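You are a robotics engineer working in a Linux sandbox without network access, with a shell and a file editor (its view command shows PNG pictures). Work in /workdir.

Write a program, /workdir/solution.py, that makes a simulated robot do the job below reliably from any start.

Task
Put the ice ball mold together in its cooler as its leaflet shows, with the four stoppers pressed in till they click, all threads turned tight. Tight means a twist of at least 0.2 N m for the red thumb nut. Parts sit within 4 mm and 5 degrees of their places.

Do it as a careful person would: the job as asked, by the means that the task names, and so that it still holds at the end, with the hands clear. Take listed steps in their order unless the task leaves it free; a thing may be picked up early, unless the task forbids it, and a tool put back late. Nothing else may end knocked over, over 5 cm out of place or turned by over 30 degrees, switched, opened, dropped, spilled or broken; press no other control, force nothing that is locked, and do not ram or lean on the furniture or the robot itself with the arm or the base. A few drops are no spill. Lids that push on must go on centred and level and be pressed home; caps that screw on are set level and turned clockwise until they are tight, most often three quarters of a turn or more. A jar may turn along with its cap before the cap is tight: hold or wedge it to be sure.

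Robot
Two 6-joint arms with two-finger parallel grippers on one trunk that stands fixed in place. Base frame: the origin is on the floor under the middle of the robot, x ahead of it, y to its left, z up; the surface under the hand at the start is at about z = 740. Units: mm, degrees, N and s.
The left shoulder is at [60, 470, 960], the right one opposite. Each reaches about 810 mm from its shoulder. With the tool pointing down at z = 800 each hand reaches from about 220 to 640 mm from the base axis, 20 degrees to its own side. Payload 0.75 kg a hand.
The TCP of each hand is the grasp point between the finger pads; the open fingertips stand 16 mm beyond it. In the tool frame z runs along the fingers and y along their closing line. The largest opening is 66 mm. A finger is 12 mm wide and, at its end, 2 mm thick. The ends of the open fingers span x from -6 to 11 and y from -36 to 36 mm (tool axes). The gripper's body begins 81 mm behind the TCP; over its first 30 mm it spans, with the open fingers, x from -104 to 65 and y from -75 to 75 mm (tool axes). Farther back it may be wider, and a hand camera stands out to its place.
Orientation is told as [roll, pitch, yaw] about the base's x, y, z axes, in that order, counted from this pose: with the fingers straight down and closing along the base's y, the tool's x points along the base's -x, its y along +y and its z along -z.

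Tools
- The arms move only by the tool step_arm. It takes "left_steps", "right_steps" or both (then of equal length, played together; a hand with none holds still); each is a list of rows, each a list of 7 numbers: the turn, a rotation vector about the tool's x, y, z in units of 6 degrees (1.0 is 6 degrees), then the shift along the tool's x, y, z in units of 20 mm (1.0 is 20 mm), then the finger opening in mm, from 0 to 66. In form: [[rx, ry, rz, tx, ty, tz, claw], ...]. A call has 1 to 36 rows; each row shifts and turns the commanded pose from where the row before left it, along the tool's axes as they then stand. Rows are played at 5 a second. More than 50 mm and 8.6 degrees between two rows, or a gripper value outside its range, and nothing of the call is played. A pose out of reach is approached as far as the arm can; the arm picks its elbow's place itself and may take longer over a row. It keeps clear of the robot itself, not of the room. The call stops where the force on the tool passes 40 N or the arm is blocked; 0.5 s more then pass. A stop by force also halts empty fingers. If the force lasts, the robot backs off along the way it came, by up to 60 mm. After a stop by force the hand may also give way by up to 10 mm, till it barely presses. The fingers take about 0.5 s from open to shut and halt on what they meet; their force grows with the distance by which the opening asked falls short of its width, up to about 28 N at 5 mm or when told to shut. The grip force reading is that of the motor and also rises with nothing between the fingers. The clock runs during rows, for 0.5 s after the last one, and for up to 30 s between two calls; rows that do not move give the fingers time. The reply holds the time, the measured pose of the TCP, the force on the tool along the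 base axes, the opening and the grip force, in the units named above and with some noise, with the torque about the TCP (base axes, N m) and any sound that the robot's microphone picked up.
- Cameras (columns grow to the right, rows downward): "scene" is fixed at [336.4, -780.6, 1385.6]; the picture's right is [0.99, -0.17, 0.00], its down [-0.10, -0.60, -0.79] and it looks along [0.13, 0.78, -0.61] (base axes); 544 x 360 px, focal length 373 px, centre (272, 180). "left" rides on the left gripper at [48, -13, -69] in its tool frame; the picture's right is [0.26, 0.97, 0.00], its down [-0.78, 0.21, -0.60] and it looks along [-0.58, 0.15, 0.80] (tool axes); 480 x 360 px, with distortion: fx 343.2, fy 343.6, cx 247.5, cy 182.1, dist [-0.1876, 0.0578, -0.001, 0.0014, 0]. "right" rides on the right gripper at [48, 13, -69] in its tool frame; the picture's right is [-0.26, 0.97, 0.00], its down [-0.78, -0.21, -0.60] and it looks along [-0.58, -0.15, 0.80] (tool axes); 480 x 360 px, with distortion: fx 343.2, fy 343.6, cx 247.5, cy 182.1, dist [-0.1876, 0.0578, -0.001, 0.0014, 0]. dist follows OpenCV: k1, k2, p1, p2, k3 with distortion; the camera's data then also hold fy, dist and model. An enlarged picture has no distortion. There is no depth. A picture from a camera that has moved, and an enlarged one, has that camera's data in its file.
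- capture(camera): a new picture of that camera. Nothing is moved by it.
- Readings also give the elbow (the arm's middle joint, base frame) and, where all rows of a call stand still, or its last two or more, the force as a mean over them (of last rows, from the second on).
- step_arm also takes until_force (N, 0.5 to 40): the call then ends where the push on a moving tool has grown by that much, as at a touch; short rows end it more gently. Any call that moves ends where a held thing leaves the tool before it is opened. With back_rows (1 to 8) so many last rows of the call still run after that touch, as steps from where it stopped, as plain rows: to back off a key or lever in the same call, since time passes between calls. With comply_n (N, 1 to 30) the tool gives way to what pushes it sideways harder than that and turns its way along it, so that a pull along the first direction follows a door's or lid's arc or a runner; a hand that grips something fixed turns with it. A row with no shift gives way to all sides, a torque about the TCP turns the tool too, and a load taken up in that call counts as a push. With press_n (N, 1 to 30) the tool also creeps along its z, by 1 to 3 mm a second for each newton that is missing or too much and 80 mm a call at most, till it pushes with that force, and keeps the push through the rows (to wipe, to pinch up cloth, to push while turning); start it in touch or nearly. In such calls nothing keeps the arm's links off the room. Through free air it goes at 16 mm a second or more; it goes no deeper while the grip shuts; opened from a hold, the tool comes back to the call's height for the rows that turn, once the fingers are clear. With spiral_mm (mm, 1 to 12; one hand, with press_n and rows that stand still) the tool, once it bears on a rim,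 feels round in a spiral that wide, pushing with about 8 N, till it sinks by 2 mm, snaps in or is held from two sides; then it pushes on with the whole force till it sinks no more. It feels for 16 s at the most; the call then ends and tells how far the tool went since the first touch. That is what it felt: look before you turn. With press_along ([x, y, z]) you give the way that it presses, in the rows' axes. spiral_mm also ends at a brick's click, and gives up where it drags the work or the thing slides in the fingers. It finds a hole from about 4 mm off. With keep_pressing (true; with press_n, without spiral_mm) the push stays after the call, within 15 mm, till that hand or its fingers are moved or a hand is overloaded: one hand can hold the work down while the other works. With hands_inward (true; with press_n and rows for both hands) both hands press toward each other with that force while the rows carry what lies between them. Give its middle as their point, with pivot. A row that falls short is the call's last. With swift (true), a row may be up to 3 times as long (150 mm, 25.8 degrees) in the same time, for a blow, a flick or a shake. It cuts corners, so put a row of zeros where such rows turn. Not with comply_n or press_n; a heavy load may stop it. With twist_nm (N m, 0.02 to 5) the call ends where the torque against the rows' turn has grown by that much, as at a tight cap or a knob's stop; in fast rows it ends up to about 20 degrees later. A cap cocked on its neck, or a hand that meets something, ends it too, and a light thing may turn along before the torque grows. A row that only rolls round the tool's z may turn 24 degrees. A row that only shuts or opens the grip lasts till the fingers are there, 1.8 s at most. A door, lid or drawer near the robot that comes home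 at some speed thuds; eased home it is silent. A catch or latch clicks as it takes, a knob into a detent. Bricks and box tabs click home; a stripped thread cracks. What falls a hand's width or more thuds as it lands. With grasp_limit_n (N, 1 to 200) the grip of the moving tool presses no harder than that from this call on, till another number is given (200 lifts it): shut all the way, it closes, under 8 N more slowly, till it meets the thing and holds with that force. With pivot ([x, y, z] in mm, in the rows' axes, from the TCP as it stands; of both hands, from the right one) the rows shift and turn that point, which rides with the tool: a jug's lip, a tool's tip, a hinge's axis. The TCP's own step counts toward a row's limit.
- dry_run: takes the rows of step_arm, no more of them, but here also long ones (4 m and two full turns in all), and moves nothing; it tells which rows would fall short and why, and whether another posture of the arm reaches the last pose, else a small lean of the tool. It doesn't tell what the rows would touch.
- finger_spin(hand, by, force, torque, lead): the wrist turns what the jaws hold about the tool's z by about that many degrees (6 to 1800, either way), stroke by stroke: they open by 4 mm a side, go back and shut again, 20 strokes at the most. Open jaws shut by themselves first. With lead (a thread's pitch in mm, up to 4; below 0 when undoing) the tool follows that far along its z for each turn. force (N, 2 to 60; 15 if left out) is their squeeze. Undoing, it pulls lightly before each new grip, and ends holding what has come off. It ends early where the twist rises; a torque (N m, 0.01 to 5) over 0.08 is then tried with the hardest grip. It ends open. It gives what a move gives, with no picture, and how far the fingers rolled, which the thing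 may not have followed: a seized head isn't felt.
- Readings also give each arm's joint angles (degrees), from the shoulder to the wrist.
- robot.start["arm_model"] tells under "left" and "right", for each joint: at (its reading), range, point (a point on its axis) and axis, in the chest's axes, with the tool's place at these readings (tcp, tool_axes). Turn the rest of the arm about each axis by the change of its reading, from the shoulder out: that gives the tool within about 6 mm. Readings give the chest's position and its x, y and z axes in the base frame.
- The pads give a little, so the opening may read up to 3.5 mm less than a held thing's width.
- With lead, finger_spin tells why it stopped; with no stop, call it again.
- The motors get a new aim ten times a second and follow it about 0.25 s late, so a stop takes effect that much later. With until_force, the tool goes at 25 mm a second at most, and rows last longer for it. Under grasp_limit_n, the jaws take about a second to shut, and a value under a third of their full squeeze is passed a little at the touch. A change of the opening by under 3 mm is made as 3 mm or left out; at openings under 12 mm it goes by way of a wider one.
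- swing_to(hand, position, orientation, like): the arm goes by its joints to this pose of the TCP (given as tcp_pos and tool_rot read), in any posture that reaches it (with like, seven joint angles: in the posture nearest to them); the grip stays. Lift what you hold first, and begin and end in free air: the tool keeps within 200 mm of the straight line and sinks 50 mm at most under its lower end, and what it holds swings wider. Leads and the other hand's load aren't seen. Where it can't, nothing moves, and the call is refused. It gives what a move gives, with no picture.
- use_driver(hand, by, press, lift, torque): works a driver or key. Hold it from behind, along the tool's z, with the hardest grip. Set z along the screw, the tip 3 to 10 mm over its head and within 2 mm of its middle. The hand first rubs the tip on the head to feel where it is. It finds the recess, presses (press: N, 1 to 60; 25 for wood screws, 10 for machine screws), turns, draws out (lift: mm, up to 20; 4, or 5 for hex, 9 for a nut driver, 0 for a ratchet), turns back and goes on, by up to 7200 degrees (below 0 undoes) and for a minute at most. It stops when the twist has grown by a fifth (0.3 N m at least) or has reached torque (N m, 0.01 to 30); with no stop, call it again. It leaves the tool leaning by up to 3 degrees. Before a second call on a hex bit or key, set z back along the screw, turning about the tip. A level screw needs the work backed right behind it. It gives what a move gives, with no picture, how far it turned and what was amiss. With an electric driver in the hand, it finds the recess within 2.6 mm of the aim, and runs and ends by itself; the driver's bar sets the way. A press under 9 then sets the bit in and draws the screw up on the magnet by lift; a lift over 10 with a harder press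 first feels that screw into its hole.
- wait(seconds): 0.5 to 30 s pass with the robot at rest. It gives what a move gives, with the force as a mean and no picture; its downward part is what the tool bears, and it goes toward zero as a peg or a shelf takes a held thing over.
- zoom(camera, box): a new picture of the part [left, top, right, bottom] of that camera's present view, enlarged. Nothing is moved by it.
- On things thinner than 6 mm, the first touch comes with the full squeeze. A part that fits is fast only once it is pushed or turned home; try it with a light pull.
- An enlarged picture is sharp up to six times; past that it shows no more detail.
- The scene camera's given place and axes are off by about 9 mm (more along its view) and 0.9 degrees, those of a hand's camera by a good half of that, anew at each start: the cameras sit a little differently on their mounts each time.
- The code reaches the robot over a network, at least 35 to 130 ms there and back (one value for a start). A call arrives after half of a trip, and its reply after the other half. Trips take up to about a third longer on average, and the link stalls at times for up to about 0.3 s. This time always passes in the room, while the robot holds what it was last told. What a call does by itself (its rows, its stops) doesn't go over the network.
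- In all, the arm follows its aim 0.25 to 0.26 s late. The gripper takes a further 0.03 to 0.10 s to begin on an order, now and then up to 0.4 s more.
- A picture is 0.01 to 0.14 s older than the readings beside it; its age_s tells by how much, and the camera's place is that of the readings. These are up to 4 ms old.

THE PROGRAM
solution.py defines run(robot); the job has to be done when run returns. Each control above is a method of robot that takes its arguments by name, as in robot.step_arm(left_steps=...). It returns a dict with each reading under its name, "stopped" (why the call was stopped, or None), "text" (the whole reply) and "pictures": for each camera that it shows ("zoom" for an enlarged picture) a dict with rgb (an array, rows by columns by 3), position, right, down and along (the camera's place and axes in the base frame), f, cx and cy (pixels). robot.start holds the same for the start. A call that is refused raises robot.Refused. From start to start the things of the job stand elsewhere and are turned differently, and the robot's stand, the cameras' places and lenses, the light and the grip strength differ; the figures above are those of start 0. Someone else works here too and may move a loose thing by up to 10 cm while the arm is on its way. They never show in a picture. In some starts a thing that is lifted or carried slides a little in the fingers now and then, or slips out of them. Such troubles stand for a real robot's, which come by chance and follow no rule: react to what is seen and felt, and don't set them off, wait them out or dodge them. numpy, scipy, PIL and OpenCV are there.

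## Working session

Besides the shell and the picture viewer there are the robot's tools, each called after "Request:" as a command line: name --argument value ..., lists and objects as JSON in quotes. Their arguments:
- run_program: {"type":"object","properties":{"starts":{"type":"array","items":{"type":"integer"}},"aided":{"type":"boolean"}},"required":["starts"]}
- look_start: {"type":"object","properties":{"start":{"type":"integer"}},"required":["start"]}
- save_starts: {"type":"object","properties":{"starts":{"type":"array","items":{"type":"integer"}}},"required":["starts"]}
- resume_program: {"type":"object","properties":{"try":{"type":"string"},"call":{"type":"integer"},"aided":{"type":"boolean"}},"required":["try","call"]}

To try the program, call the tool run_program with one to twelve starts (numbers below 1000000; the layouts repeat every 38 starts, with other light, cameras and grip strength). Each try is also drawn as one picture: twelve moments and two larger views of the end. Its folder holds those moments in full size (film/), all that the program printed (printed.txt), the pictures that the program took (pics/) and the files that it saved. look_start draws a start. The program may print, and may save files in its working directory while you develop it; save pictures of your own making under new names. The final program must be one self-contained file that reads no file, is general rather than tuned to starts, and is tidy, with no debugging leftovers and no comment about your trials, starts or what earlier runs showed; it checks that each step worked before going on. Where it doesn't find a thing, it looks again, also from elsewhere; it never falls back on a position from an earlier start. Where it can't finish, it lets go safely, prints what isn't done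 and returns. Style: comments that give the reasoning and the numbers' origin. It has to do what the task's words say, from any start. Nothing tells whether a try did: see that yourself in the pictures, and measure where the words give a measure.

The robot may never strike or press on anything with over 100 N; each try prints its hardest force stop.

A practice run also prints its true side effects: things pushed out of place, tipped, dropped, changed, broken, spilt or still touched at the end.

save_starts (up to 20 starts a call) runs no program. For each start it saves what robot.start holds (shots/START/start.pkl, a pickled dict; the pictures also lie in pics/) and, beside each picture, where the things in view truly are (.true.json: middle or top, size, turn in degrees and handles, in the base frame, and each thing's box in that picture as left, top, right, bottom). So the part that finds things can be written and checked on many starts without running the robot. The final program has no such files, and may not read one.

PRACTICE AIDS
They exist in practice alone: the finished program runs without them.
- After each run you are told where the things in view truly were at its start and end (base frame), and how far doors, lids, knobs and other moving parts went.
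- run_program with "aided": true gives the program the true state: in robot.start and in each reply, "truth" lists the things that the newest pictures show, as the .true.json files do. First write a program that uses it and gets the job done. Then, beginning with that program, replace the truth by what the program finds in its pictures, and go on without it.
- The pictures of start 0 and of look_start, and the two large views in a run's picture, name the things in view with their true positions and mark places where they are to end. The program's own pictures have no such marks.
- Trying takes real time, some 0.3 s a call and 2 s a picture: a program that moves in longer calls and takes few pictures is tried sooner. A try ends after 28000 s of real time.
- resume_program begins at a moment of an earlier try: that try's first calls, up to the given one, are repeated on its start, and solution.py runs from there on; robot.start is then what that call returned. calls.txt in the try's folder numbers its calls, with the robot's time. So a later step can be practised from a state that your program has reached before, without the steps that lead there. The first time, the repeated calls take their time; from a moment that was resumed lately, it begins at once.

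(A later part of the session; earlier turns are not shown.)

```bash
cd /workdir/dev && cat src/35_kinds.py; ls /workdir/runs | tail -15; cat multi.py | head -40
```

```text
# ----------------------------------------------------------------------------
# The kit. Sizes were measured in the cameras' pictures. A part's origin is the
# middle of its underside, and its x axis runs along its tab or through its rods.
# ----------------------------------------------------------------------------

TABLE, BOARD, TRUNK_FRONT = 740.0, 8.0, 130.0
MOLD_AT, ROD_AT = (34.0, 34.0), (61.0, 0.0)


class Kind:
    """A sort of thing. It looks the same after a turn by `period`, which is 0 if it is round.

    `rests` are the ways to lay it down, best first: its tilt and its origin's height.
    """

    def __init__(self, name, colour, period, *sweeps, rests=((0, 0),)):
        self.name, self.colour, self.period, self.rests = name, colour, period, rests
        self.shape = Shape(*sweeps)
        self.body = sweeps[0]
        radii, heights = self.body.profile.T
        self.radius = radii.max()
        self.levels = heights[radii == self.radius]

    def __repr__(self):
        return self.name


@lru_cache(maxsize=None)
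def squashed(kind, share):
    return Shape(*kind.shape.sweeps, squash=share)


def block(radius, bottom, top, longer=None, at=(0, 0)):
    return Sweep([(0, bottom), (radius, bottom), (radius, top), (0, top)], longer, at)


def bore(radius, top, at):
    return Sweep([(radius + 1, top), (radius, top), (radius, 0), (radius + 1, 0)], None, at, True)


COOLER = Kind("cooler", "teal", 90,
              Sweep([(0, 0), (85, 0), (85, 48), (75.3, 48), (75.3, 56), (72.3, 56), (72.3, 10),
                     (0, 10)], 0))
PAN = Kind("water pan", "white", 180,
           Sweep([(0, 0), (67.7, 0), (70, 1), (71, 3.3), (71, 30), (69, 30), (69, 3), (0, 3)], 0),
           block(5.6, 3, 28.4, 14))
CARRIER = Kind("carrier", "grey", 180,
               block(71, 0, 6, 0), bore(18.6, 6, MOLD_AT),
               Sweep([(0, 6), (7, 6), (7, 39), (6, 40), (0, 40)]),
               Sweep([(0, 6), (3, 6), (3, 81), (2, 82), (0, 82)], at=ROD_AT))
CUP = Kind("cup", "blue", 0,
           Sweep([(0, 0), (18, 0), (18, 5), (28, 5), (28, 29), (24.4, 29), (23.6, 36), (21.4, 36),
                  (20, 28), (15, 21), (8, 16), (0, 14.5)]),
           rests=((0, 0), (90, 28)))
DOME = Kind("dome", "white", 0,
            Sweep([(0, 0), (28, 0), (28, 18.3), (26, 23), (23.4, 28), (18.8, 31), (8, 31), (8, 44),
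                   (7, 45), (5, 45), (4.1, 44), (4.1, 30)]),
            rests=((0, 0), (90, 28)))
PLATE = Kind("clamp plate", "black", 180,
             block(50, 0, 5.4, 20), bore(9.2, 5.4, MOLD_AT), bore(4, 5.4, ROD_AT),
             block(5.7, 5.4, 25, 11.3))
NUT = Kind("thumb nut", "red", 0,
           Sweep([(3.3, 0), (7.3, 0), (7.3, 5.7), (13, 5.7), (13, 15.3), (3.3, 15.3), (3.3, 0.1)]),
           rests=((0, 0), (90, 13)))
STOPPER = Kind("stopper", "orange", 0,
               Sweep([(0, 0), (3.1, 0), (3.9, 0.8), (3.9, 9), (6.5, 9), (8, 10.5), (8, 21.5),
                      (6.5, 23), (0, 23)]),
               rests=((90, 8), (0, 0)))
HOOD = Kind("hood", "teal", 90,
            Sweep([(0, 86), (76, 86), (76, 0), (85, 0), (85, 95.2), (0, 95.2)], 0),
            Sweep([(0, 95.2), (8.6, 95.2), (8.6, 104), (15.7, 106), (15.7, 118), (13.7, 120),
                   (0, 120)]))
SMALL_BOARD = Kind("small board", "wood", 180, block(120, 0, BOARD, 15))
LARGE_BOARD = Kind("large board", "wood", 180, block(160, 0, BOARD, 20))
SOCKET = Kind("socket", "wood", 0, Sweep([(4.2, 0), (9, 0), (9, 12), (4.2, 12), (4.2, 0.1)]))
BOARDS = (SMALL_BOARD, LARGE_BOARD)
LARGE_PARTS, MOLD_HALVES, SMALL_PARTS = (COOLER, HOOD, PAN, CARRIER, PLATE), (CUP, DOME), (NUT, STOPPER)
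PARTS, SQUARE_PARTS = LARGE_PARTS + MOLD_HALVES + SMALL_PARTS, (PAN, CARRIER)
KIT = {COOLER: 1, PAN: 1, CARRIER: 1, PLATE: 1, HOOD: 1, CUP: 4, DOME: 4, NUT: 2, STOPPER: 4,
       SMALL_BOARD: 1, LARGE_BOARD: 1, SOCKET: 4}


# ----------------------------------------------------------------------------
# The gripper, in tool axes. The fingers are wedges whose tips toe in a little.
# ----------------------------------------------------------------------------

FINGERTIP, WIDE_OPEN = 16.0, 66.0
PADS = np.array([3.0, 0.0, 11.0])


def finger_point(gap, side, back, across, out):
    """`back` mm behind the tip; `across` runs from 0 to 1 along x, `out` from pad to back."""
    x = (1 - across) * (-1.1 - 0.355 * back) + across * (8.8 + 0.2 * back)
    y = gap / 2 + (1 - out) * 0.1 * back + out * (2 + 0.435 * back)
    return np.array([x, side * y, FINGERTIP - back])


def box_skin(*spans):
    """Points about 12 mm apart on a box."""
    grid = np.array(list(product(*(np.linspace(a, b, int((b - a) / 12) + 2) for a, b in spans))))
    return grid[((grid == grid.min(0)) | (grid == grid.max(0))).any(axis=1)]


@lru_cache(maxsize=None)
def finger_skin(gap, side, narrowest=None):
    """Points on a finger, or on the space that it sweeps in closing to the narrowest gap.

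    They lie closer together than a rod is thick.
    """
    points = []
    for back in (0, 3, 6, *range(10, 81, 5)):
        corners = [finger_point(gap if out or narrowest is None else narrowest, side, back, across, out)
                   for across, out in ((0, 0), (1, 0), (1, 1), (0, 1))]
        for a, b in zip(corners, np.roll(corners, -1, axis=0)):
            points += list(np.linspace(a, b, int(norm(b - a) / min(2.5 + back / 8, 5.5)) + 1, endpoint=False))
    return np.array(points)


# The fingers' rail, a bracket behind it, the hand's camera and the wrist, each 5 mm oversize.
HAND_BODY = (box_skin((-33, 41), (-80, 80), (-106, -76)), box_skin((-117, -20), (-27, 27), (-150, -90)),
             box_skin((25, 70), (-35, 35), (-105, -55)), box_skin((-35, 35), (-40, 40), (-230, -106)))


class FingerEdges:
    """The edges that outline both fingertips in the hand's own camera; used like a Shape."""

    middle = UP * FINGERTIP

    def __init__(self, gap):
        ends = [((2, 0, 0), (26, 0, 0), (-1, 0, 0)), ((2, 1, 1), (26, 1, 1), (1, 1, 0)),
                ((0, 0.15, 0), (0, 0.85, 0), (0, -1, 0))]
        rows = []
        for side, (a, b, out) in product((1, -1), ends):
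            a, b = finger_point(gap, side, *a), finger_point(gap, side, *b)
            rows += [np.r_[point, unit(b - a), np.multiply(out, (1, side, 1))]
                     for point in np.linspace(a, b, int(norm(b - a)))]
        self.point, self.direction, self.outward = np.split(np.array(rows), 3, axis=1)
        self.length = np.ones(len(rows))

    def facing(self, eye):
        return np.arange(len(self.point)), self.length > 0

    def hides(self, points, eye):
        return np.zeros(len(points), bool)


037_start248
037_start250
037_start252
038_start228
038_start230
038_start245
038_start255
038_start257
038_start258
038_start259
038_start260
038_start261
038_start262
038_start263
038_start265
# multi.py RUN:START:CALLS ... : as show.py, over several starts
from show import *
opt=dict(a.split('=') for a in sys.argv if '=' in a); ims=[]; k=float(opt.get('k',1))
for a in [a for a in sys.argv[1:] if '=' not in a]:
    r,s,c=a.split(':')
    for f in files(r,s,c.split(',')):
        w,h,p=load(f); g=Glance(w,h,p); g.track_all()
        im=cv2.resize(p['rgb'],None,fx=k,fy=k) if opt.get('raw') else overlay(g,p['rgb'],k); cv2.putText(im,s+':'+f[-8:-4]+h[0],(3,14),0,.5,(255,255,0)); ims.append(im)
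sheet(ims,int(opt.get('c',min(len(ims),4 if k<=1 else 2))))
```

```bash
cd /workdir/dev && export OMP_NUM_THREADS=1 OPENBLAS_NUM_THREADS=1; ls /workdir/runs/038_start265/ /workdir/runs/038_start265/ck | head -30; cat show.py; python3 multi.py 38:265:1015-1042 c=4
```

```text
/workdir/runs/038_start265/:
calls.txt
ck
film
film.png
g
log.txt
moves.pkl
pics
printed.txt
solution.py

/workdir/runs/038_start265/ck:
0000.pkl
0068.pkl
0086.pkl
0127.pkl
0183.pkl
0214.pkl
0243.pkl
0274.pkl
0304.pkl
0336.pkl
0373.pkl
0404.pkl
0437.pkl
0485.pkl
0521.pkl
0580.pkl
0652.pkl
# show.py RUN START [calls... | a-b] : replays pictures with the current code and draws the estimates
import sys,glob; from lib import *; from util import *
def load(f):
    b,h,p=pickle.load(open(f,'rb')); p['rgb']=cv2.imdecode(p['rgb'],1); w=pickle.loads(b); w.cov=w.cov.astype(float); w.__dict__.setdefault('rear',None); return w,h,p
def files(run,start,sel=()):
    fs=sorted(glob.glob('/workdir/runs/%03d_start%s/g/*.pkl'%(int(run),start))); n=lambda f:int(f[-8:-4]); out=[]
    for s in sel:
        a,_,b=s.partition('-'); out+=[f for f in fs if int(a)<=n(f)<=int(b or a)]
    return out if sel else fs
if __name__=='__main__':
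    opt=dict(a.split('=') for a in sys.argv if '=' in a); A=[a for a in sys.argv if '=' not in a]; ims=[]; k=float(opt.get('k',1))
    for f in files(A[1],A[2],A[3:]):
        w,h,p=load(f); g=Glance(w,h,p)
        if opt.get('v'): print(f[-8:-4])
        if not opt.get('pre'): g.track_all()
        if opt.get('s'): g.search(*PARTS)
        im=cv2.resize(p['rgb'],None,fx=k,fy=k,interpolation=cv2.INTER_CUBIC) if opt.get('raw') else overlay(g,p['rgb'],k); cv2.putText(im,f[-8:-4]+h[0],(3,14),0,.5,(255,255,0)); ims.append(im)
    sheet(ims,int(opt.get('c',min(len(ims),4 if k<=1 else 2))))
def rectify(g,rgb,T,xr,zr,k=20):
    """picture laid on the plane through T's z axis that faces the camera; grid every mm (ticks)"""
    eye=apply(inv(T),g.camera[:3,3]); side=unit(np.cross(UP,eye)); xs=np.arange(xr[0],xr[1],1/k); zs=np.arange(zr[1],zr[0],-1/k)
    P=xs[None,:,None]*side+zs[:,None,None]*UP; im=View.sample(rgb,g.view.project(apply(inv(g.camera)@T,P)),cv2.INTER_CUBIC).copy()
    for x in range(int(xr[0]),int(xr[1])+1):
        for z in range(int(zr[0]),int(zr[1])+1):
            cv2.circle(im,(int((x-xr[0])*k),int((zr[1]-z)*k)),2 if x%5==0 and z%5==0 else 0,(0,0,255) if x or z else (0,0,0),-1)
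    return im,90-np.arccos(unit(eye)[2])/RAD
```

View /workdir/dev/v/a.png

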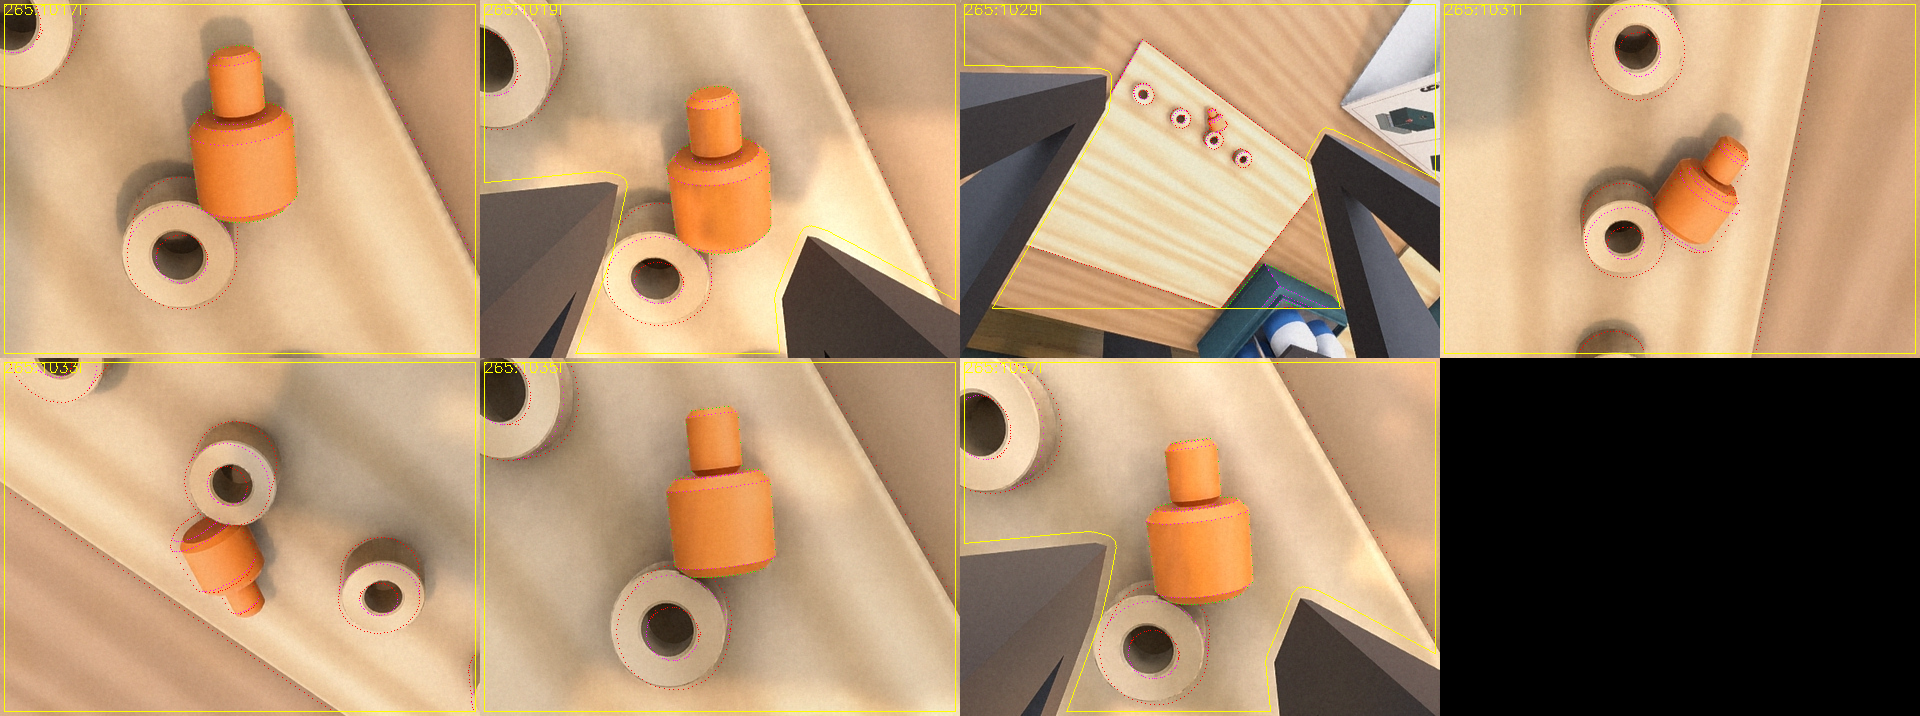

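```bash
cd /workdir/dev && export OMP_NUM_THREADS=1 OPENBLAS_NUM_THREADS=1; python3 multi.py 38:258:818-832 c=4; cat dry.py; cat xc.py; cat src/50_world.py | sed -n 1,330p
```

```text
# dry.py LAYOUTS [seed=] [v=1] [mess=1]: the whole job with perfect arms and eyes, to try the planner
import sys,glob,json; import lib; from lib import *
opt=dict(a.split('=') for a in sys.argv if '=' in a); A=[int(a) for a in sys.argv[1:] if '=' not in a] or range(38)
class R:
    Refused=KeyError
    def __init__(s,n): s.start=pickle.load(open(f'/workdir/shots/{n}/start.pkl','rb'))
notes=[]
def play(s,path,rest=0,push=0,**o):
    for q in path:
        s.world.joints[s.hand]=q; T=s.pose
        if (q<JOINT_LOW).any() or (q>JOINT_HIGH).any() or q[4]<8: notes.append('%s:JOINT%s'%(STEP,q.round()))
        if s.stretch(T)>601: notes.append('%s:FAR'%STEP)
        if s.load: 
            r=s.world.room(s.skin(T,[s.gap],False),(s.load,))
            if r<-.5: notes.append('%s:touch%.0f'%(STEP,r)); _say('TOUCH',r,[f.name for f in traceback.extract_stack()][-5:],T[:3,3],q,s.skin(T,[s.gap],False).min(0),s.skin(T,[s.gap],False).max(0),[t for t in s.world.known() if t is not s.load and t.shape.distance(apply(inv(t.pose),s.skin(T,[s.gap],False))).min()<0])
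    if s.opening>0: s.world.gap[s.hand]=s.opening
Arm.play=play; Arm.roll=lambda s,a:None; Arm._fix_aim=lambda s,q:setattr(s,'aim_known',True); Arm.twist=.4
def grip(s,o,f=200): s.opening=float(o); s.world.gap[s.hand]=o or WIDTH
Arm.grip=grip
def look(s,at=None,width=None):
    for t in s.world.things: t.seen=True
Arm.look=look
_take=Handler.take
def take(s,plan):
    global WIDTH; WIDTH=plan.grip.width-plan.grip.give*.8; costs.append('%s%s%.0f'%(plan.thing.kind.name.split()[-1][:3],'^' if plan.goal[2,3]<775 and plan.thing.kind is not PAN else '',plan.cost)+('R' if plan.arm.hand=='right' and plan.thing.kind not in LARGE_PARTS[1:] else '')); _take(s,plan)
Handler.take=take
def height_of(s,arm,seat):
    seat.thing.pose=raised(seat.thing.pose,-seat.miss(seat.thing)[1]*.7); return seat.miss(seat.thing)[1]
Fastener.height_of=height_of
def find(s,kinds,near):
    for t in s.world.things: t.misses=0
Survey.find=find
_say=lib.say
def say(*a):
    if a[0]=='SETBACK': notes.append('%s:%s'%(STEP,a[1]))
    if 'cooler at' in a[0]: costs.append('@%d,%d(%+d)'%(*a[1][:2],a[1][0]-85-a[-1]))
    if a[0] in('plan','SETBACK'): _say(*a)
lib.say=say
def build(n,rng):
    job=Job(R(n)); w=job.world; T={}
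    for f in glob.glob(f'/workdir/shots/{n}/pics/*.true.json'):
        for t in json.load(open(f))['things']: T[(t['name'],tuple(t['centre']))]=t
    K={'mold cooler':COOLER,'water pan':PAN,'mold carrier':CARRIER,'blue mold cup':CUP,'white mold dome':DOME,'clamp plate':PLATE,'cooler hood':HOOD,'orange stopper':STOPPER,'red thumb nut':NUT}
    for (nm,c),t in T.items():
        if nm in K:
            k=K[nm]; th=next(x for x in w.all(k) if x.pose is None); tilt=t['tilt']
            w.put(th,pose(c)@rot_z(t['yaw'] if tilt<45 else rng.uniform(0,360))@rot_y(tilt)@pose(-k.shape.middle),np.ones(6)*.5)
            if tilt==0 and k is not STOPPER: th.pose[2,3]=t['foot_top_z'][0]
    P=np.array([t.pose[:3,3] for t in w.all(CUP,DOME)]); best=(-1,)
    G=np.array([(x,y,0) for x in(-80,0) for y in(-100.5,-33.5,33.5,100.5)])
    for p,g,yaw in product(P,G,np.arange(-6,6.1,.5)):
        B=pose((*p[:2],740))@rot_z(yaw)@pose(-g); d=norm(apply(B,G)[:,None,:2]-P[:,:2],axis=2); sc=np.exp(-d[:4,:4].min(0)/3).sum()+np.exp(-d[4:,4:].min(0)/3).sum()+.01*np.exp(-d.min(0)/30).sum(); best=max(best,(sc,B),key=lambda a:a[0])
    B=best[1]; w.put(w.all(SMALL_BOARD)[0],B@rot_z(90),np.zeros(6))
    for s,at in zip(w.all(SOCKET),SOCKETS_AT): w.put(s,B@pose((*at,8)),np.zeros(6))
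    w.front=min((243,293,343),key=lambda e:abs(e+205-B[0,3])); yo=min(range(-100,151,50),key=lambda y:abs(289+y-B[1,3]))
    w.put(w.all(LARGE_BOARD)[0],pose((w.front+212,yo-268,740))@rot_z(90),np.zeros(6))
    for th,at in zip(w.all(NUT),((80,-62,8),(80,-105,8))):
        if th.pose is None: w.put(th,B@pose(at),np.ones(6)*.5)
    for th in w.all(STOPPER):
        if th.pose is None: w.put(th,B@pose((80,-15,10)),np.ones(6)*.5)
    o=np.vstack([apply(t.pose,t.shape.point) for t in w.known() if t.kind not in SMALL_PARTS]); (_,w.right_end,_),(w.rear,w.left_end,_)=o.min(0)-15,o.max(0)+15
    for th in w.all(STOPPER):
        if lean_of(th.pose)>45:
            m=w.middle(th); U0=th.pose; tr=[pose(m)@rot_z(a)@pose(-m)@U0 for a in rng.uniform(0,360,40)]
            th.pose=max(tr,key=lambda U:min(w.room_from_things(apply(U,th.shape.point[::3])+UP*.3,[th],5),0))
    if opt.get('mess'):
        for th in rng.choice(w.all(*PARTS[1:]),int(opt['mess']),replace=False):
            for k in range(60):
                a=rng.uniform(0,6.3); p=th.pose[:3,3]+rng.uniform(30,100)*np.array([np.cos(a),np.sin(a),0]); p[2]=w.ground(p); tilt,h=th.kind.rests[0]
                U=pose(p+UP*h)@rot_z(rng.uniform(0,360) if tilt else heading(th.pose[:,0])+rng.uniform(-30,30))@rot_y(tilt); pts=apply(U,th.shape.point[::5])
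                if pts[:,0].min()>w.front+5 and w.room(pts+UP*4,[th])>3 and all(w.ground(q)==p[2] for q in pts[::20]) and not any(w.covers(x,p) for x in w.all(*PARTS) if x is not th): th.pose=U; costs.append('[%s %d,%d]'%(th,*p[:2])); break
    job.seats=leaflet(w.all(COOLER)[0]); return job
def forward_to(job,k):
    w=job.world; way=job.planner.way_between(w.all(*BOARDS))[1]; c=w.all(COOLER)[0]; c.pose=job.workplace=nearest_twin(COOLER,way[-1],rot_z(90))
    for s in job.seats[1:k]:
        t=next(t for t in w.all(s.kind) if not t.seated); t.pose=s.pose(); job.book(s,t)
    for a in job.arms: a.world.joints[a.hand]=inverse(a.hand,tool_pose((330, 480 * SIDE[a.hand], TABLE + 280), 0))
if __name__=='__main__':
  for n in A:
    costs=[]; notes.clear(); job=build(n,np.random.default_rng(n+100*int(opt.get('seed',0)))); t0=time.time(); slow=0; STEP=0
    for a in job.arms: a.world.joints[a.hand]=inverse(a.hand,tool_pose((330, 480 * SIDE[a.hand], TABLE + 280), 0))
    try:
        if opt.get('st'): forward_to(job,14)
        for STEP,(name,action,subject) in enumerate(job.steps()):
          if not opt.get('st') or 'setting a stopper' in name: t1=time.time(); job.attempt(action,subject,3); slow=max(slow,time.time()-t1)
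    except Setback as e: notes.append('FAILED')
    print(n,' '.join(c for c in costs if c[-1] not in '012' or c[-2].isdigit() or '^' in c),'|',' '.join(dict.fromkeys(notes))[:400],'| %.0f %.0fs'%(slow,time.time()-t0),flush=True)
class Stop(Exception): pass
def checkpoint(job,k,name=''):
    os.makedirs('ck',exist_ok=True); pickle.dump((job,k),open('ck/%04d.pkl'%REC.n,'wb')); say('== checkpoint',REC.n,k,name)
def revive(f):
    job,k=pickle.load(open(f,'rb'))
    for a in job.arms: a.robot=REC
    if job.seats:
        new=leaflet(job.seats[0].thing)
        for a,b in zip(new,job.seats): a.thing=b.thing
        job.seats=new
    return job,k
def run(robot):
    global REC
    REC=Rec(robot); k=0; t0=time.time()
    if robot.start['t']>1:
        f=open('/workdir/dev/resume.txt').read().strip(); job,k=revive(f); REC.n=int(f[-8:-4])
    else: job=Job(REC)
    try:
        for i,(name,action,subject) in enumerate(job.steps()):
            if i>=k:
                checkpoint(job,i,name)
                if i>=LAST: raise Stop()
                job.attempt(action,subject); after(job,i)
        print('DONE')
        for a in job.arms: a.park()
    except (Stop,Setback) as e: print(repr(e),name)
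    except Exception: say(traceback.format_exc()); print('CRASH',name)
    say('cpu',time.process_time(),'real',time.time()-t0); dump(job.world)
def after(job,i): pass
LAST=99
# ----------------------------------------------------------------------------
# What is where. The hands lie several degrees off their readings, while the
# parts fit to under a millimetre. So one Kalman filter estimates the arms'
# errors together with the poses of all things, and every picture feeds it.
# ----------------------------------------------------------------------------

# An arm's errors, as standard deviations in mm and degrees. Holding both stands' x and the
# left one's y at their given values pins the frame down.
ARM_ERRORS = np.array([[0, 7, 5, 0.5, 0.5, 1.5],          # the stand's pose
                       [0, 1, 1, 3, 2, 2.5],              # the joints' zeros
                       [0, 0.06, 0.06, 0.5, 0.5, 0],      # bending for each N m of weight
                       [6, 3, 8, 0.7, 0.7, 0.5],          # the camera on its mount
                       [0.3, 0.3, 0.3, 0.08, 0.08, 0.08]])  # the rest, which changes with posture
MOUNT, REST = 3, 4

# How a part may shift between the pads, and the cooler under a touch.
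SLIDE = np.array([1.5, 0.3, 1.5, 1.5, 4.0, 1.0])
NUDGE = np.array([0.7, 0.7, 0.0, 0.0, 0.0, 0.4])


def nominal_mount(hand):
    s = SIDE[hand]
    along = unit(np.array([-0.5765, 0.153 * s, 0.8026]))
    down = unit(np.cross(along, (0.2563 * s, 0.9666, 0)))
    return frame(np.cross(down, along), down, along, (48.4, -12.3 * s, -70.0))


def look_alikes(kind):
    """The turns that leave a kind's outline much the same, although it then lies differently."""
    return [np.eye(4)] + [rot_z(90)] * (kind in SQUARE_PARTS)


class Thing:
    """One part. `pose` is None until it is found, and in the tool's axes while it is held."""

    def __init__(self, kind, slot):
        self.kind, self.shape, self.slot = kind, kind.shape, slot
        self.pose = self.holder = None
        self.seated = self.covered = self.seen = False
        self.may_have_tipped = kind in SMALL_PARTS
        self.misses = 0

    def __repr__(self):
        return self.kind.name

    @property
    def lost(self):
        return self.pose is None or (self.misses >= 3 and not (self.seated or self.holder))


class World:
    """The estimates and their joint covariance. Methods that return a pose and a matrix give
    with the latter the pose's step for a change of the estimates."""

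    def __init__(self):
        self.joints, self.gap, self.failed_grasps = {}, {}, []
        self.forget()

    def forget(self):
        self.errors = {hand: np.zeros_like(ARM_ERRORS) for hand in SIDE}
        self.slots = dict(zip(SIDE, np.arange(2 * ARM_ERRORS.size).reshape(2, -1, 6)))
        kinds = [kind for kind, count in KIT.items() for _ in range(count)]
        self.things = [Thing(kind, 2 * ARM_ERRORS.size + 6 * k + np.arange(6))
                       for k, kind in enumerate(kinds)]
        self.cov = np.diag(np.r_[ARM_ERRORS.ravel(), ARM_ERRORS.ravel(), np.zeros(6 * len(kinds))] ** 2)
        self.cov[1, 1] = 0
        self.front = self.rear = self.left_end = self.right_end = None

    def save(self):
        return ({hand: errors.copy() for hand, errors in self.errors.items()}, self.cov.copy(),
                dict(self.joints), [dict(vars(thing)) for thing in self.things])

    def restore(self, saved):
        errors, cov, joints, things = saved
        self.errors = {hand: errors[hand].copy() for hand in SIDE}
        self.cov, self.joints = cov.copy(), dict(joints)
        for thing, fields in zip(self.things, things):
            vars(thing).update(fields)

    def all(self, *kinds):
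        return [thing for thing in self.things if thing.kind in kinds]

    def known(self):
        return [thing for thing in self.things if thing.pose is not None]

    def missing(self, kind, point):
        """The lost thing of a kind that is likeliest to turn up at a point, or None."""
        return min((thing for thing in self.all(kind) if thing.lost),
                   key=lambda thing: 200 if thing.pose is None else norm(thing.pose[:3, 3] - point),
                   default=None)

    def within_reach(self, point):
        """On the table, and not so far back as the leaflet's drawings of the parts."""
        spans = WORKSPACE if self.rear is None else (
            (self.front - 10, self.rear + 45), (self.right_end - 120, self.left_end + 120))
        return all(low < value < high for value, (low, high) in zip(point, spans))

    def stack(self):
        """The cooler and all that is seated in it."""
        return self.all(COOLER) + [thing for thing in self.things if thing.seated]

    def covers(self, thing, point):
        """Whether a point lies over a thing's footprint."""
        return thing.kind.body.radius_of(apply(inv(self.where(thing)), point)) < thing.kind.radius

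    def ground(self, point):
        return TABLE + BOARD * np.any([self.covers(board, point) for board in self.all(*BOARDS)], axis=0)

    def room(self, points, apart_from):
        """How near some points come to the things and the furniture, up to 20 mm."""
        x, y, z = (points - UP * TABLE).T
        if self.rear is None:
            # Before the first look, the tallest part could be anywhere.
            nearest = min(20, z.min() - BOARD - HOOD.shape.height - 10)
        else:
            # The leaflet leans back behind the kit, and other people's things lie to its right.
            leaflet = np.maximum(self.rear + 0.4 * z - x, z - 250)
            clutter = np.maximum(y - self.right_end, z - 70)
            nearest = min(20, z.min(), x.min() - TRUNK_FRONT, leaflet.min(), clutter.min())
        return self.room_from_things(points, apart_from, nearest)

    def room_from_things(self, points, apart_from, nearest):
        low, high = points.min(axis=0), points.max(axis=0)
        for thing in self.known():
            T = self.where(thing)
            middle = apply(T, thing.shape.middle)
            if thing not in apart_from and norm(middle - np.clip(middle, low, high)) < thing.shape.reach + nearest:
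                near = points[np.square(points - middle).sum(axis=1) < (thing.shape.reach + 20) ** 2]
                nearest = thing.shape.distance(apply(inv(T), near)).min(initial=nearest)
        return nearest

    def first_hit(self, start, direction):
        """Where a ray that leads downward first meets the table or a thing."""
        lost = [thing for thing in self.things if thing.lost or thing.holder]
        for z in np.arange(min(start[2], TABLE + 170), TABLE, -2.0):
            point = start + direction * (z - start[2]) / direction[2]
            if self.room_from_things(point[None], lost, 2) < 1:
                return point
        return start + direction * (TABLE - start[2]) / direction[2]

    def room_from_hand(self, points, hand):
        """The same for a hand, less the 30 mm at which the robot begins to steer clear by itself."""
        local = apply(inv(self.tool(hand)), points[::3])
        if norm(local, axis=1).min() > 280:
            return 20
        return min(norm(local - np.clip(local, skin.min(axis=0), skin.max(axis=0)), axis=1).min()
                   for skin in (finger_skin(WIDE_OPEN, 1), finger_skin(WIDE_OPEN, -1), *HAND_BODY)) - 30

    # -- the model

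    def tool_model(self, hand, q):
        stand, zeros, bending, _, rest = self.errors[hand]
        torques = weight_torques(q, *forward(hand, q))
        T, J = forward(hand, q + zeros + bending * torques)
        T = nudged(nudged(pose(SHOULDER[hand]), stand) @ pose(-SHOULDER[hand]) @ T, rest)
        D = np.zeros((6, len(self.cov)))
        D[:, self.slots[hand].ravel()] = np.hstack(
            [carried(T[:3, 3] - SHOULDER[hand]), J, J * torques, np.zeros((6, 6)), np.eye(6)])
        return T, D

    def tool(self, hand):
        return self.tool_model(hand, self.joints[hand])[0]

    def joints_for(self, hand, T):
        """The joint readings at which the tool truly has this pose."""
        stand, zeros, bending, _, rest = self.errors[hand]
        T = pose(SHOULDER[hand]) @ inv(nudged(pose(SHOULDER[hand]), stand)) @ nudged(T, -rest)
        q = inverse(hand, T) - zeros
        return q - bending * weight_torques(q, *forward(hand, q))

    def mount(self, hand):
        return nudged(nominal_mount(hand), self.errors[hand][MOUNT])

    def _riding(self, hand, local, slot):
        T, D = self.tool_model(hand, self.joints[hand])
        D = carried(T[:3, :3] @ local[:3, 3]) @ D
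        D[:, slot] = turned(T)
        return T @ local, D

    def camera_model(self, hand):
        return self._riding(hand, self.mount(hand), self.slots[hand][MOUNT])

    def thing_model(self, thing):
        if thing.holder:
            return self._riding(thing.holder, thing.pose, thing.slot)
        return thing.pose, np.eye(6, len(self.cov), thing.slot[0])

    def where(self, thing):
        return self.thing_model(thing)[0] if thing.holder else thing.pose

    def middle(self, thing):
        return apply(self.where(thing), thing.shape.middle)

    # -- what makes the estimates less sure

    def note(self, hand, q):
        """Takes new joint readings. The unexplained rest fades over some 15 degrees of travel."""
        travel = np.abs(q - self.joints.get(hand, q)).max()
        self.joints[hand] = q
        kept, slot = np.exp(-travel / 15 - 0.03 * (travel > 0.1)), self.slots[hand][REST]
        self.errors[hand][REST] *= kept
        self.cov[slot] *= kept
        self.cov[:, slot] *= kept
        self.cov[slot, slot] += (1 - kept ** 2) * ARM_ERRORS[REST] ** 2

    def put(self, thing, T, doubt, holder=None):
        """Forgets what was known of a thing's pose for this one, with these standard deviations."""
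        thing.pose, thing.holder, thing.misses = T, holder, 0
        self.cov[thing.slot] = self.cov[:, thing.slot] = 0
        self.shake([thing], doubt)

    def shake(self, things, doubt):
        """Allows that these things have moved as one, about the first of them or the pads."""
        centre = PADS if things[0].holder else things[0].pose[:3, 3]
        G = np.zeros((len(self.cov), 6))
        for thing in things:
            G[thing.slot] = carried(thing.pose[:3, 3] - centre) * doubt
        self.cov += G @ G.T

    def jostle(self, scale=1.0):
        """Allows for a touch: the cooler slides on the table, the carrier in the cooler, and
        each part a little in its seat."""
        stack = self.stack()
        self.shake(stack, scale * NUDGE)
        if stack[2:]:
            self.shake(stack[2:], NUDGE)
        for thing in stack[3:]:
            self.shake([thing], 0.3 * NUDGE)

    # -- what makes them surer

    def absorb(self, sighting, D, spread):
        self._update(sighting.step, sighting.information, D, spread)

    def assume(self, thing, T, doubt, on=None):
        """Takes a pose that a thing must have, on the table or on another, as if it were measured."""
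        D, H = self.thing_model(thing)[1], np.diag(1 / np.square(doubt))
        if on:
            D = D - carried(T[:3, 3] - on.pose[:3, 3]) @ self.thing_model(on)[1]
        spread = D @ self.cov @ D.T + 1e-6 * np.eye(6)
        step = np.linalg.solve(np.linalg.inv(spread) + H, H @ difference(T, thing.pose))
        self._update(step, H, D, spread)

    def _update(self, step, H, D, spread):
        """The Kalman update, in a form that allows for directions that a picture can't tell."""
        shared = self.cov @ D.T
        change = shared @ np.linalg.solve(spread, step)
        self.cov -= shared @ np.linalg.solve(np.eye(6) + H @ spread, H) @ shared.T
        self.cov = (self.cov + self.cov.T) / 2
        for hand, slots in self.slots.items():
            self.errors[hand] += change[slots]
        for thing in self.known():
            thing.pose = nudged(thing.pose, change[thing.slot])

    def find_fingers(self, hand, pictures):
        """Ties a camera to its open fingertips, which alone stay sharp in the mean of some pictures.

        The camera is least sure along its own view, so the fit starts from several distances.
        """
        view = View(dict(pictures[0], rgb=np.mean([picture["rgb"] for picture in pictures], axis=0)))
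        fingers, mount = FingerEdges(self.gap[hand]), self.mount(hand)
        D = np.zeros((6, len(self.cov)))
        D[:, self.slots[hand][MOUNT]] = -turned(inv(mount)) @ carried(-mount[:3, 3])
        spread = D @ self.cov @ D.T + np.diag([0.05, 0.05, 0.1, 0.15, 0.2, 0.1]) ** 2
        best = max((Sighting(view, fingers, "black", raised(inv(mount), farther), spread, first_reach=16)
                    for farther in range(-28, 29, 4)), key=lambda sighting: sighting.support)
        best.step = difference(best.pose, inv(mount))
        self.absorb(best, D, spread)


class Glance:
    """Brings the world up to date with one picture of a hand's camera."""

    def __init__(self, world, hand, picture):
        self.world, self.hand, self.view = world, hand, View(picture)
        self.joints = dict(world.joints)
        self.recall()
        for other in SIDE:
            T, gap = inv(self.camera) @ world.tool(other), round(world.gap[other])
            body = () if other == hand else HAND_BODY
            for skin in (finger_skin(gap, 1), finger_skin(gap, -1)) + body:
                self.view.blank(self.view.clear, apply(T, skin),
                                self.view.f * (0.012 if other == hand else 0.005))
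        for thing in world.things:
            thing.seen = False

    def recall(self):
        """Sets the world's arms as they stood for this picture."""
        for hand, q in self.joints.items():
            self.world.note(hand, q)
        self.camera, self.camera_D = self.world.camera_model(self.hand)

    def sight(self, thing, within=np.inf):
        """Fits a thing near its estimate; returns what World.absorb takes."""
        world, back = self.world, inv(self.camera)
        T, D = world.thing_model(thing)
        D = turned(back) @ (D - carried(T[:3, 3] - self.camera[:3, 3]) @ self.camera_D)
        middle = apply(back @ T, thing.shape.middle)
        # An outline that is off all round, by the model or by glare, misleads about the
        # distance and the tilt: the more so, the smaller the thing.
        off = 0.1 + 0.2 * norm(middle) / self.view.f
        floor = np.diag([off] * 3 + [1.5 * off / thing.kind.radius / RAD] * 3) ** 2
        floor[:3, :3] += np.outer(middle, middle) * (off / thing.kind.radius) ** 2
        to_origin = carried((back @ T)[:3, 3] - middle)
        spread = D @ world.cov @ D.T + to_origin @ floor @ to_origin.T
        others = []
        for other in world.known():
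            U = back @ world.where(other)
            centre = apply(U, other.shape.middle)
            if (other is not thing and other.kind not in BOARDS
                    and norm(np.cross(centre, unit(middle))) < other.shape.reach + thing.shape.reach):
                others.append((other.shape, inv(U)))
        return Sighting(self.view, thing.shape, thing.kind.colour, back @ T, spread, others, within), D, spread

    def accept(self, thing, found):
        self.world.absorb(*found)
        self.camera, self.camera_D = self.world.camera_model(self.hand)
        thing.seen, thing.misses = True, 0

    def grid(self, xs, ys, z):
        """The pixels that show a level grid of points."""
        back = inv(self.camera)
        return self.view.project(apply(back, UP * z) + xs[:, None, None] * back[:3, 0]
                                 + ys[:, None] * back[:3, 1])

    def size_of(self, kind, point):
        """The radius in pixels of such a thing at that point."""
        return self.view.f * kind.radius / norm(point - self.camera[:3, 3])

    def in_frame(self, thing):
```

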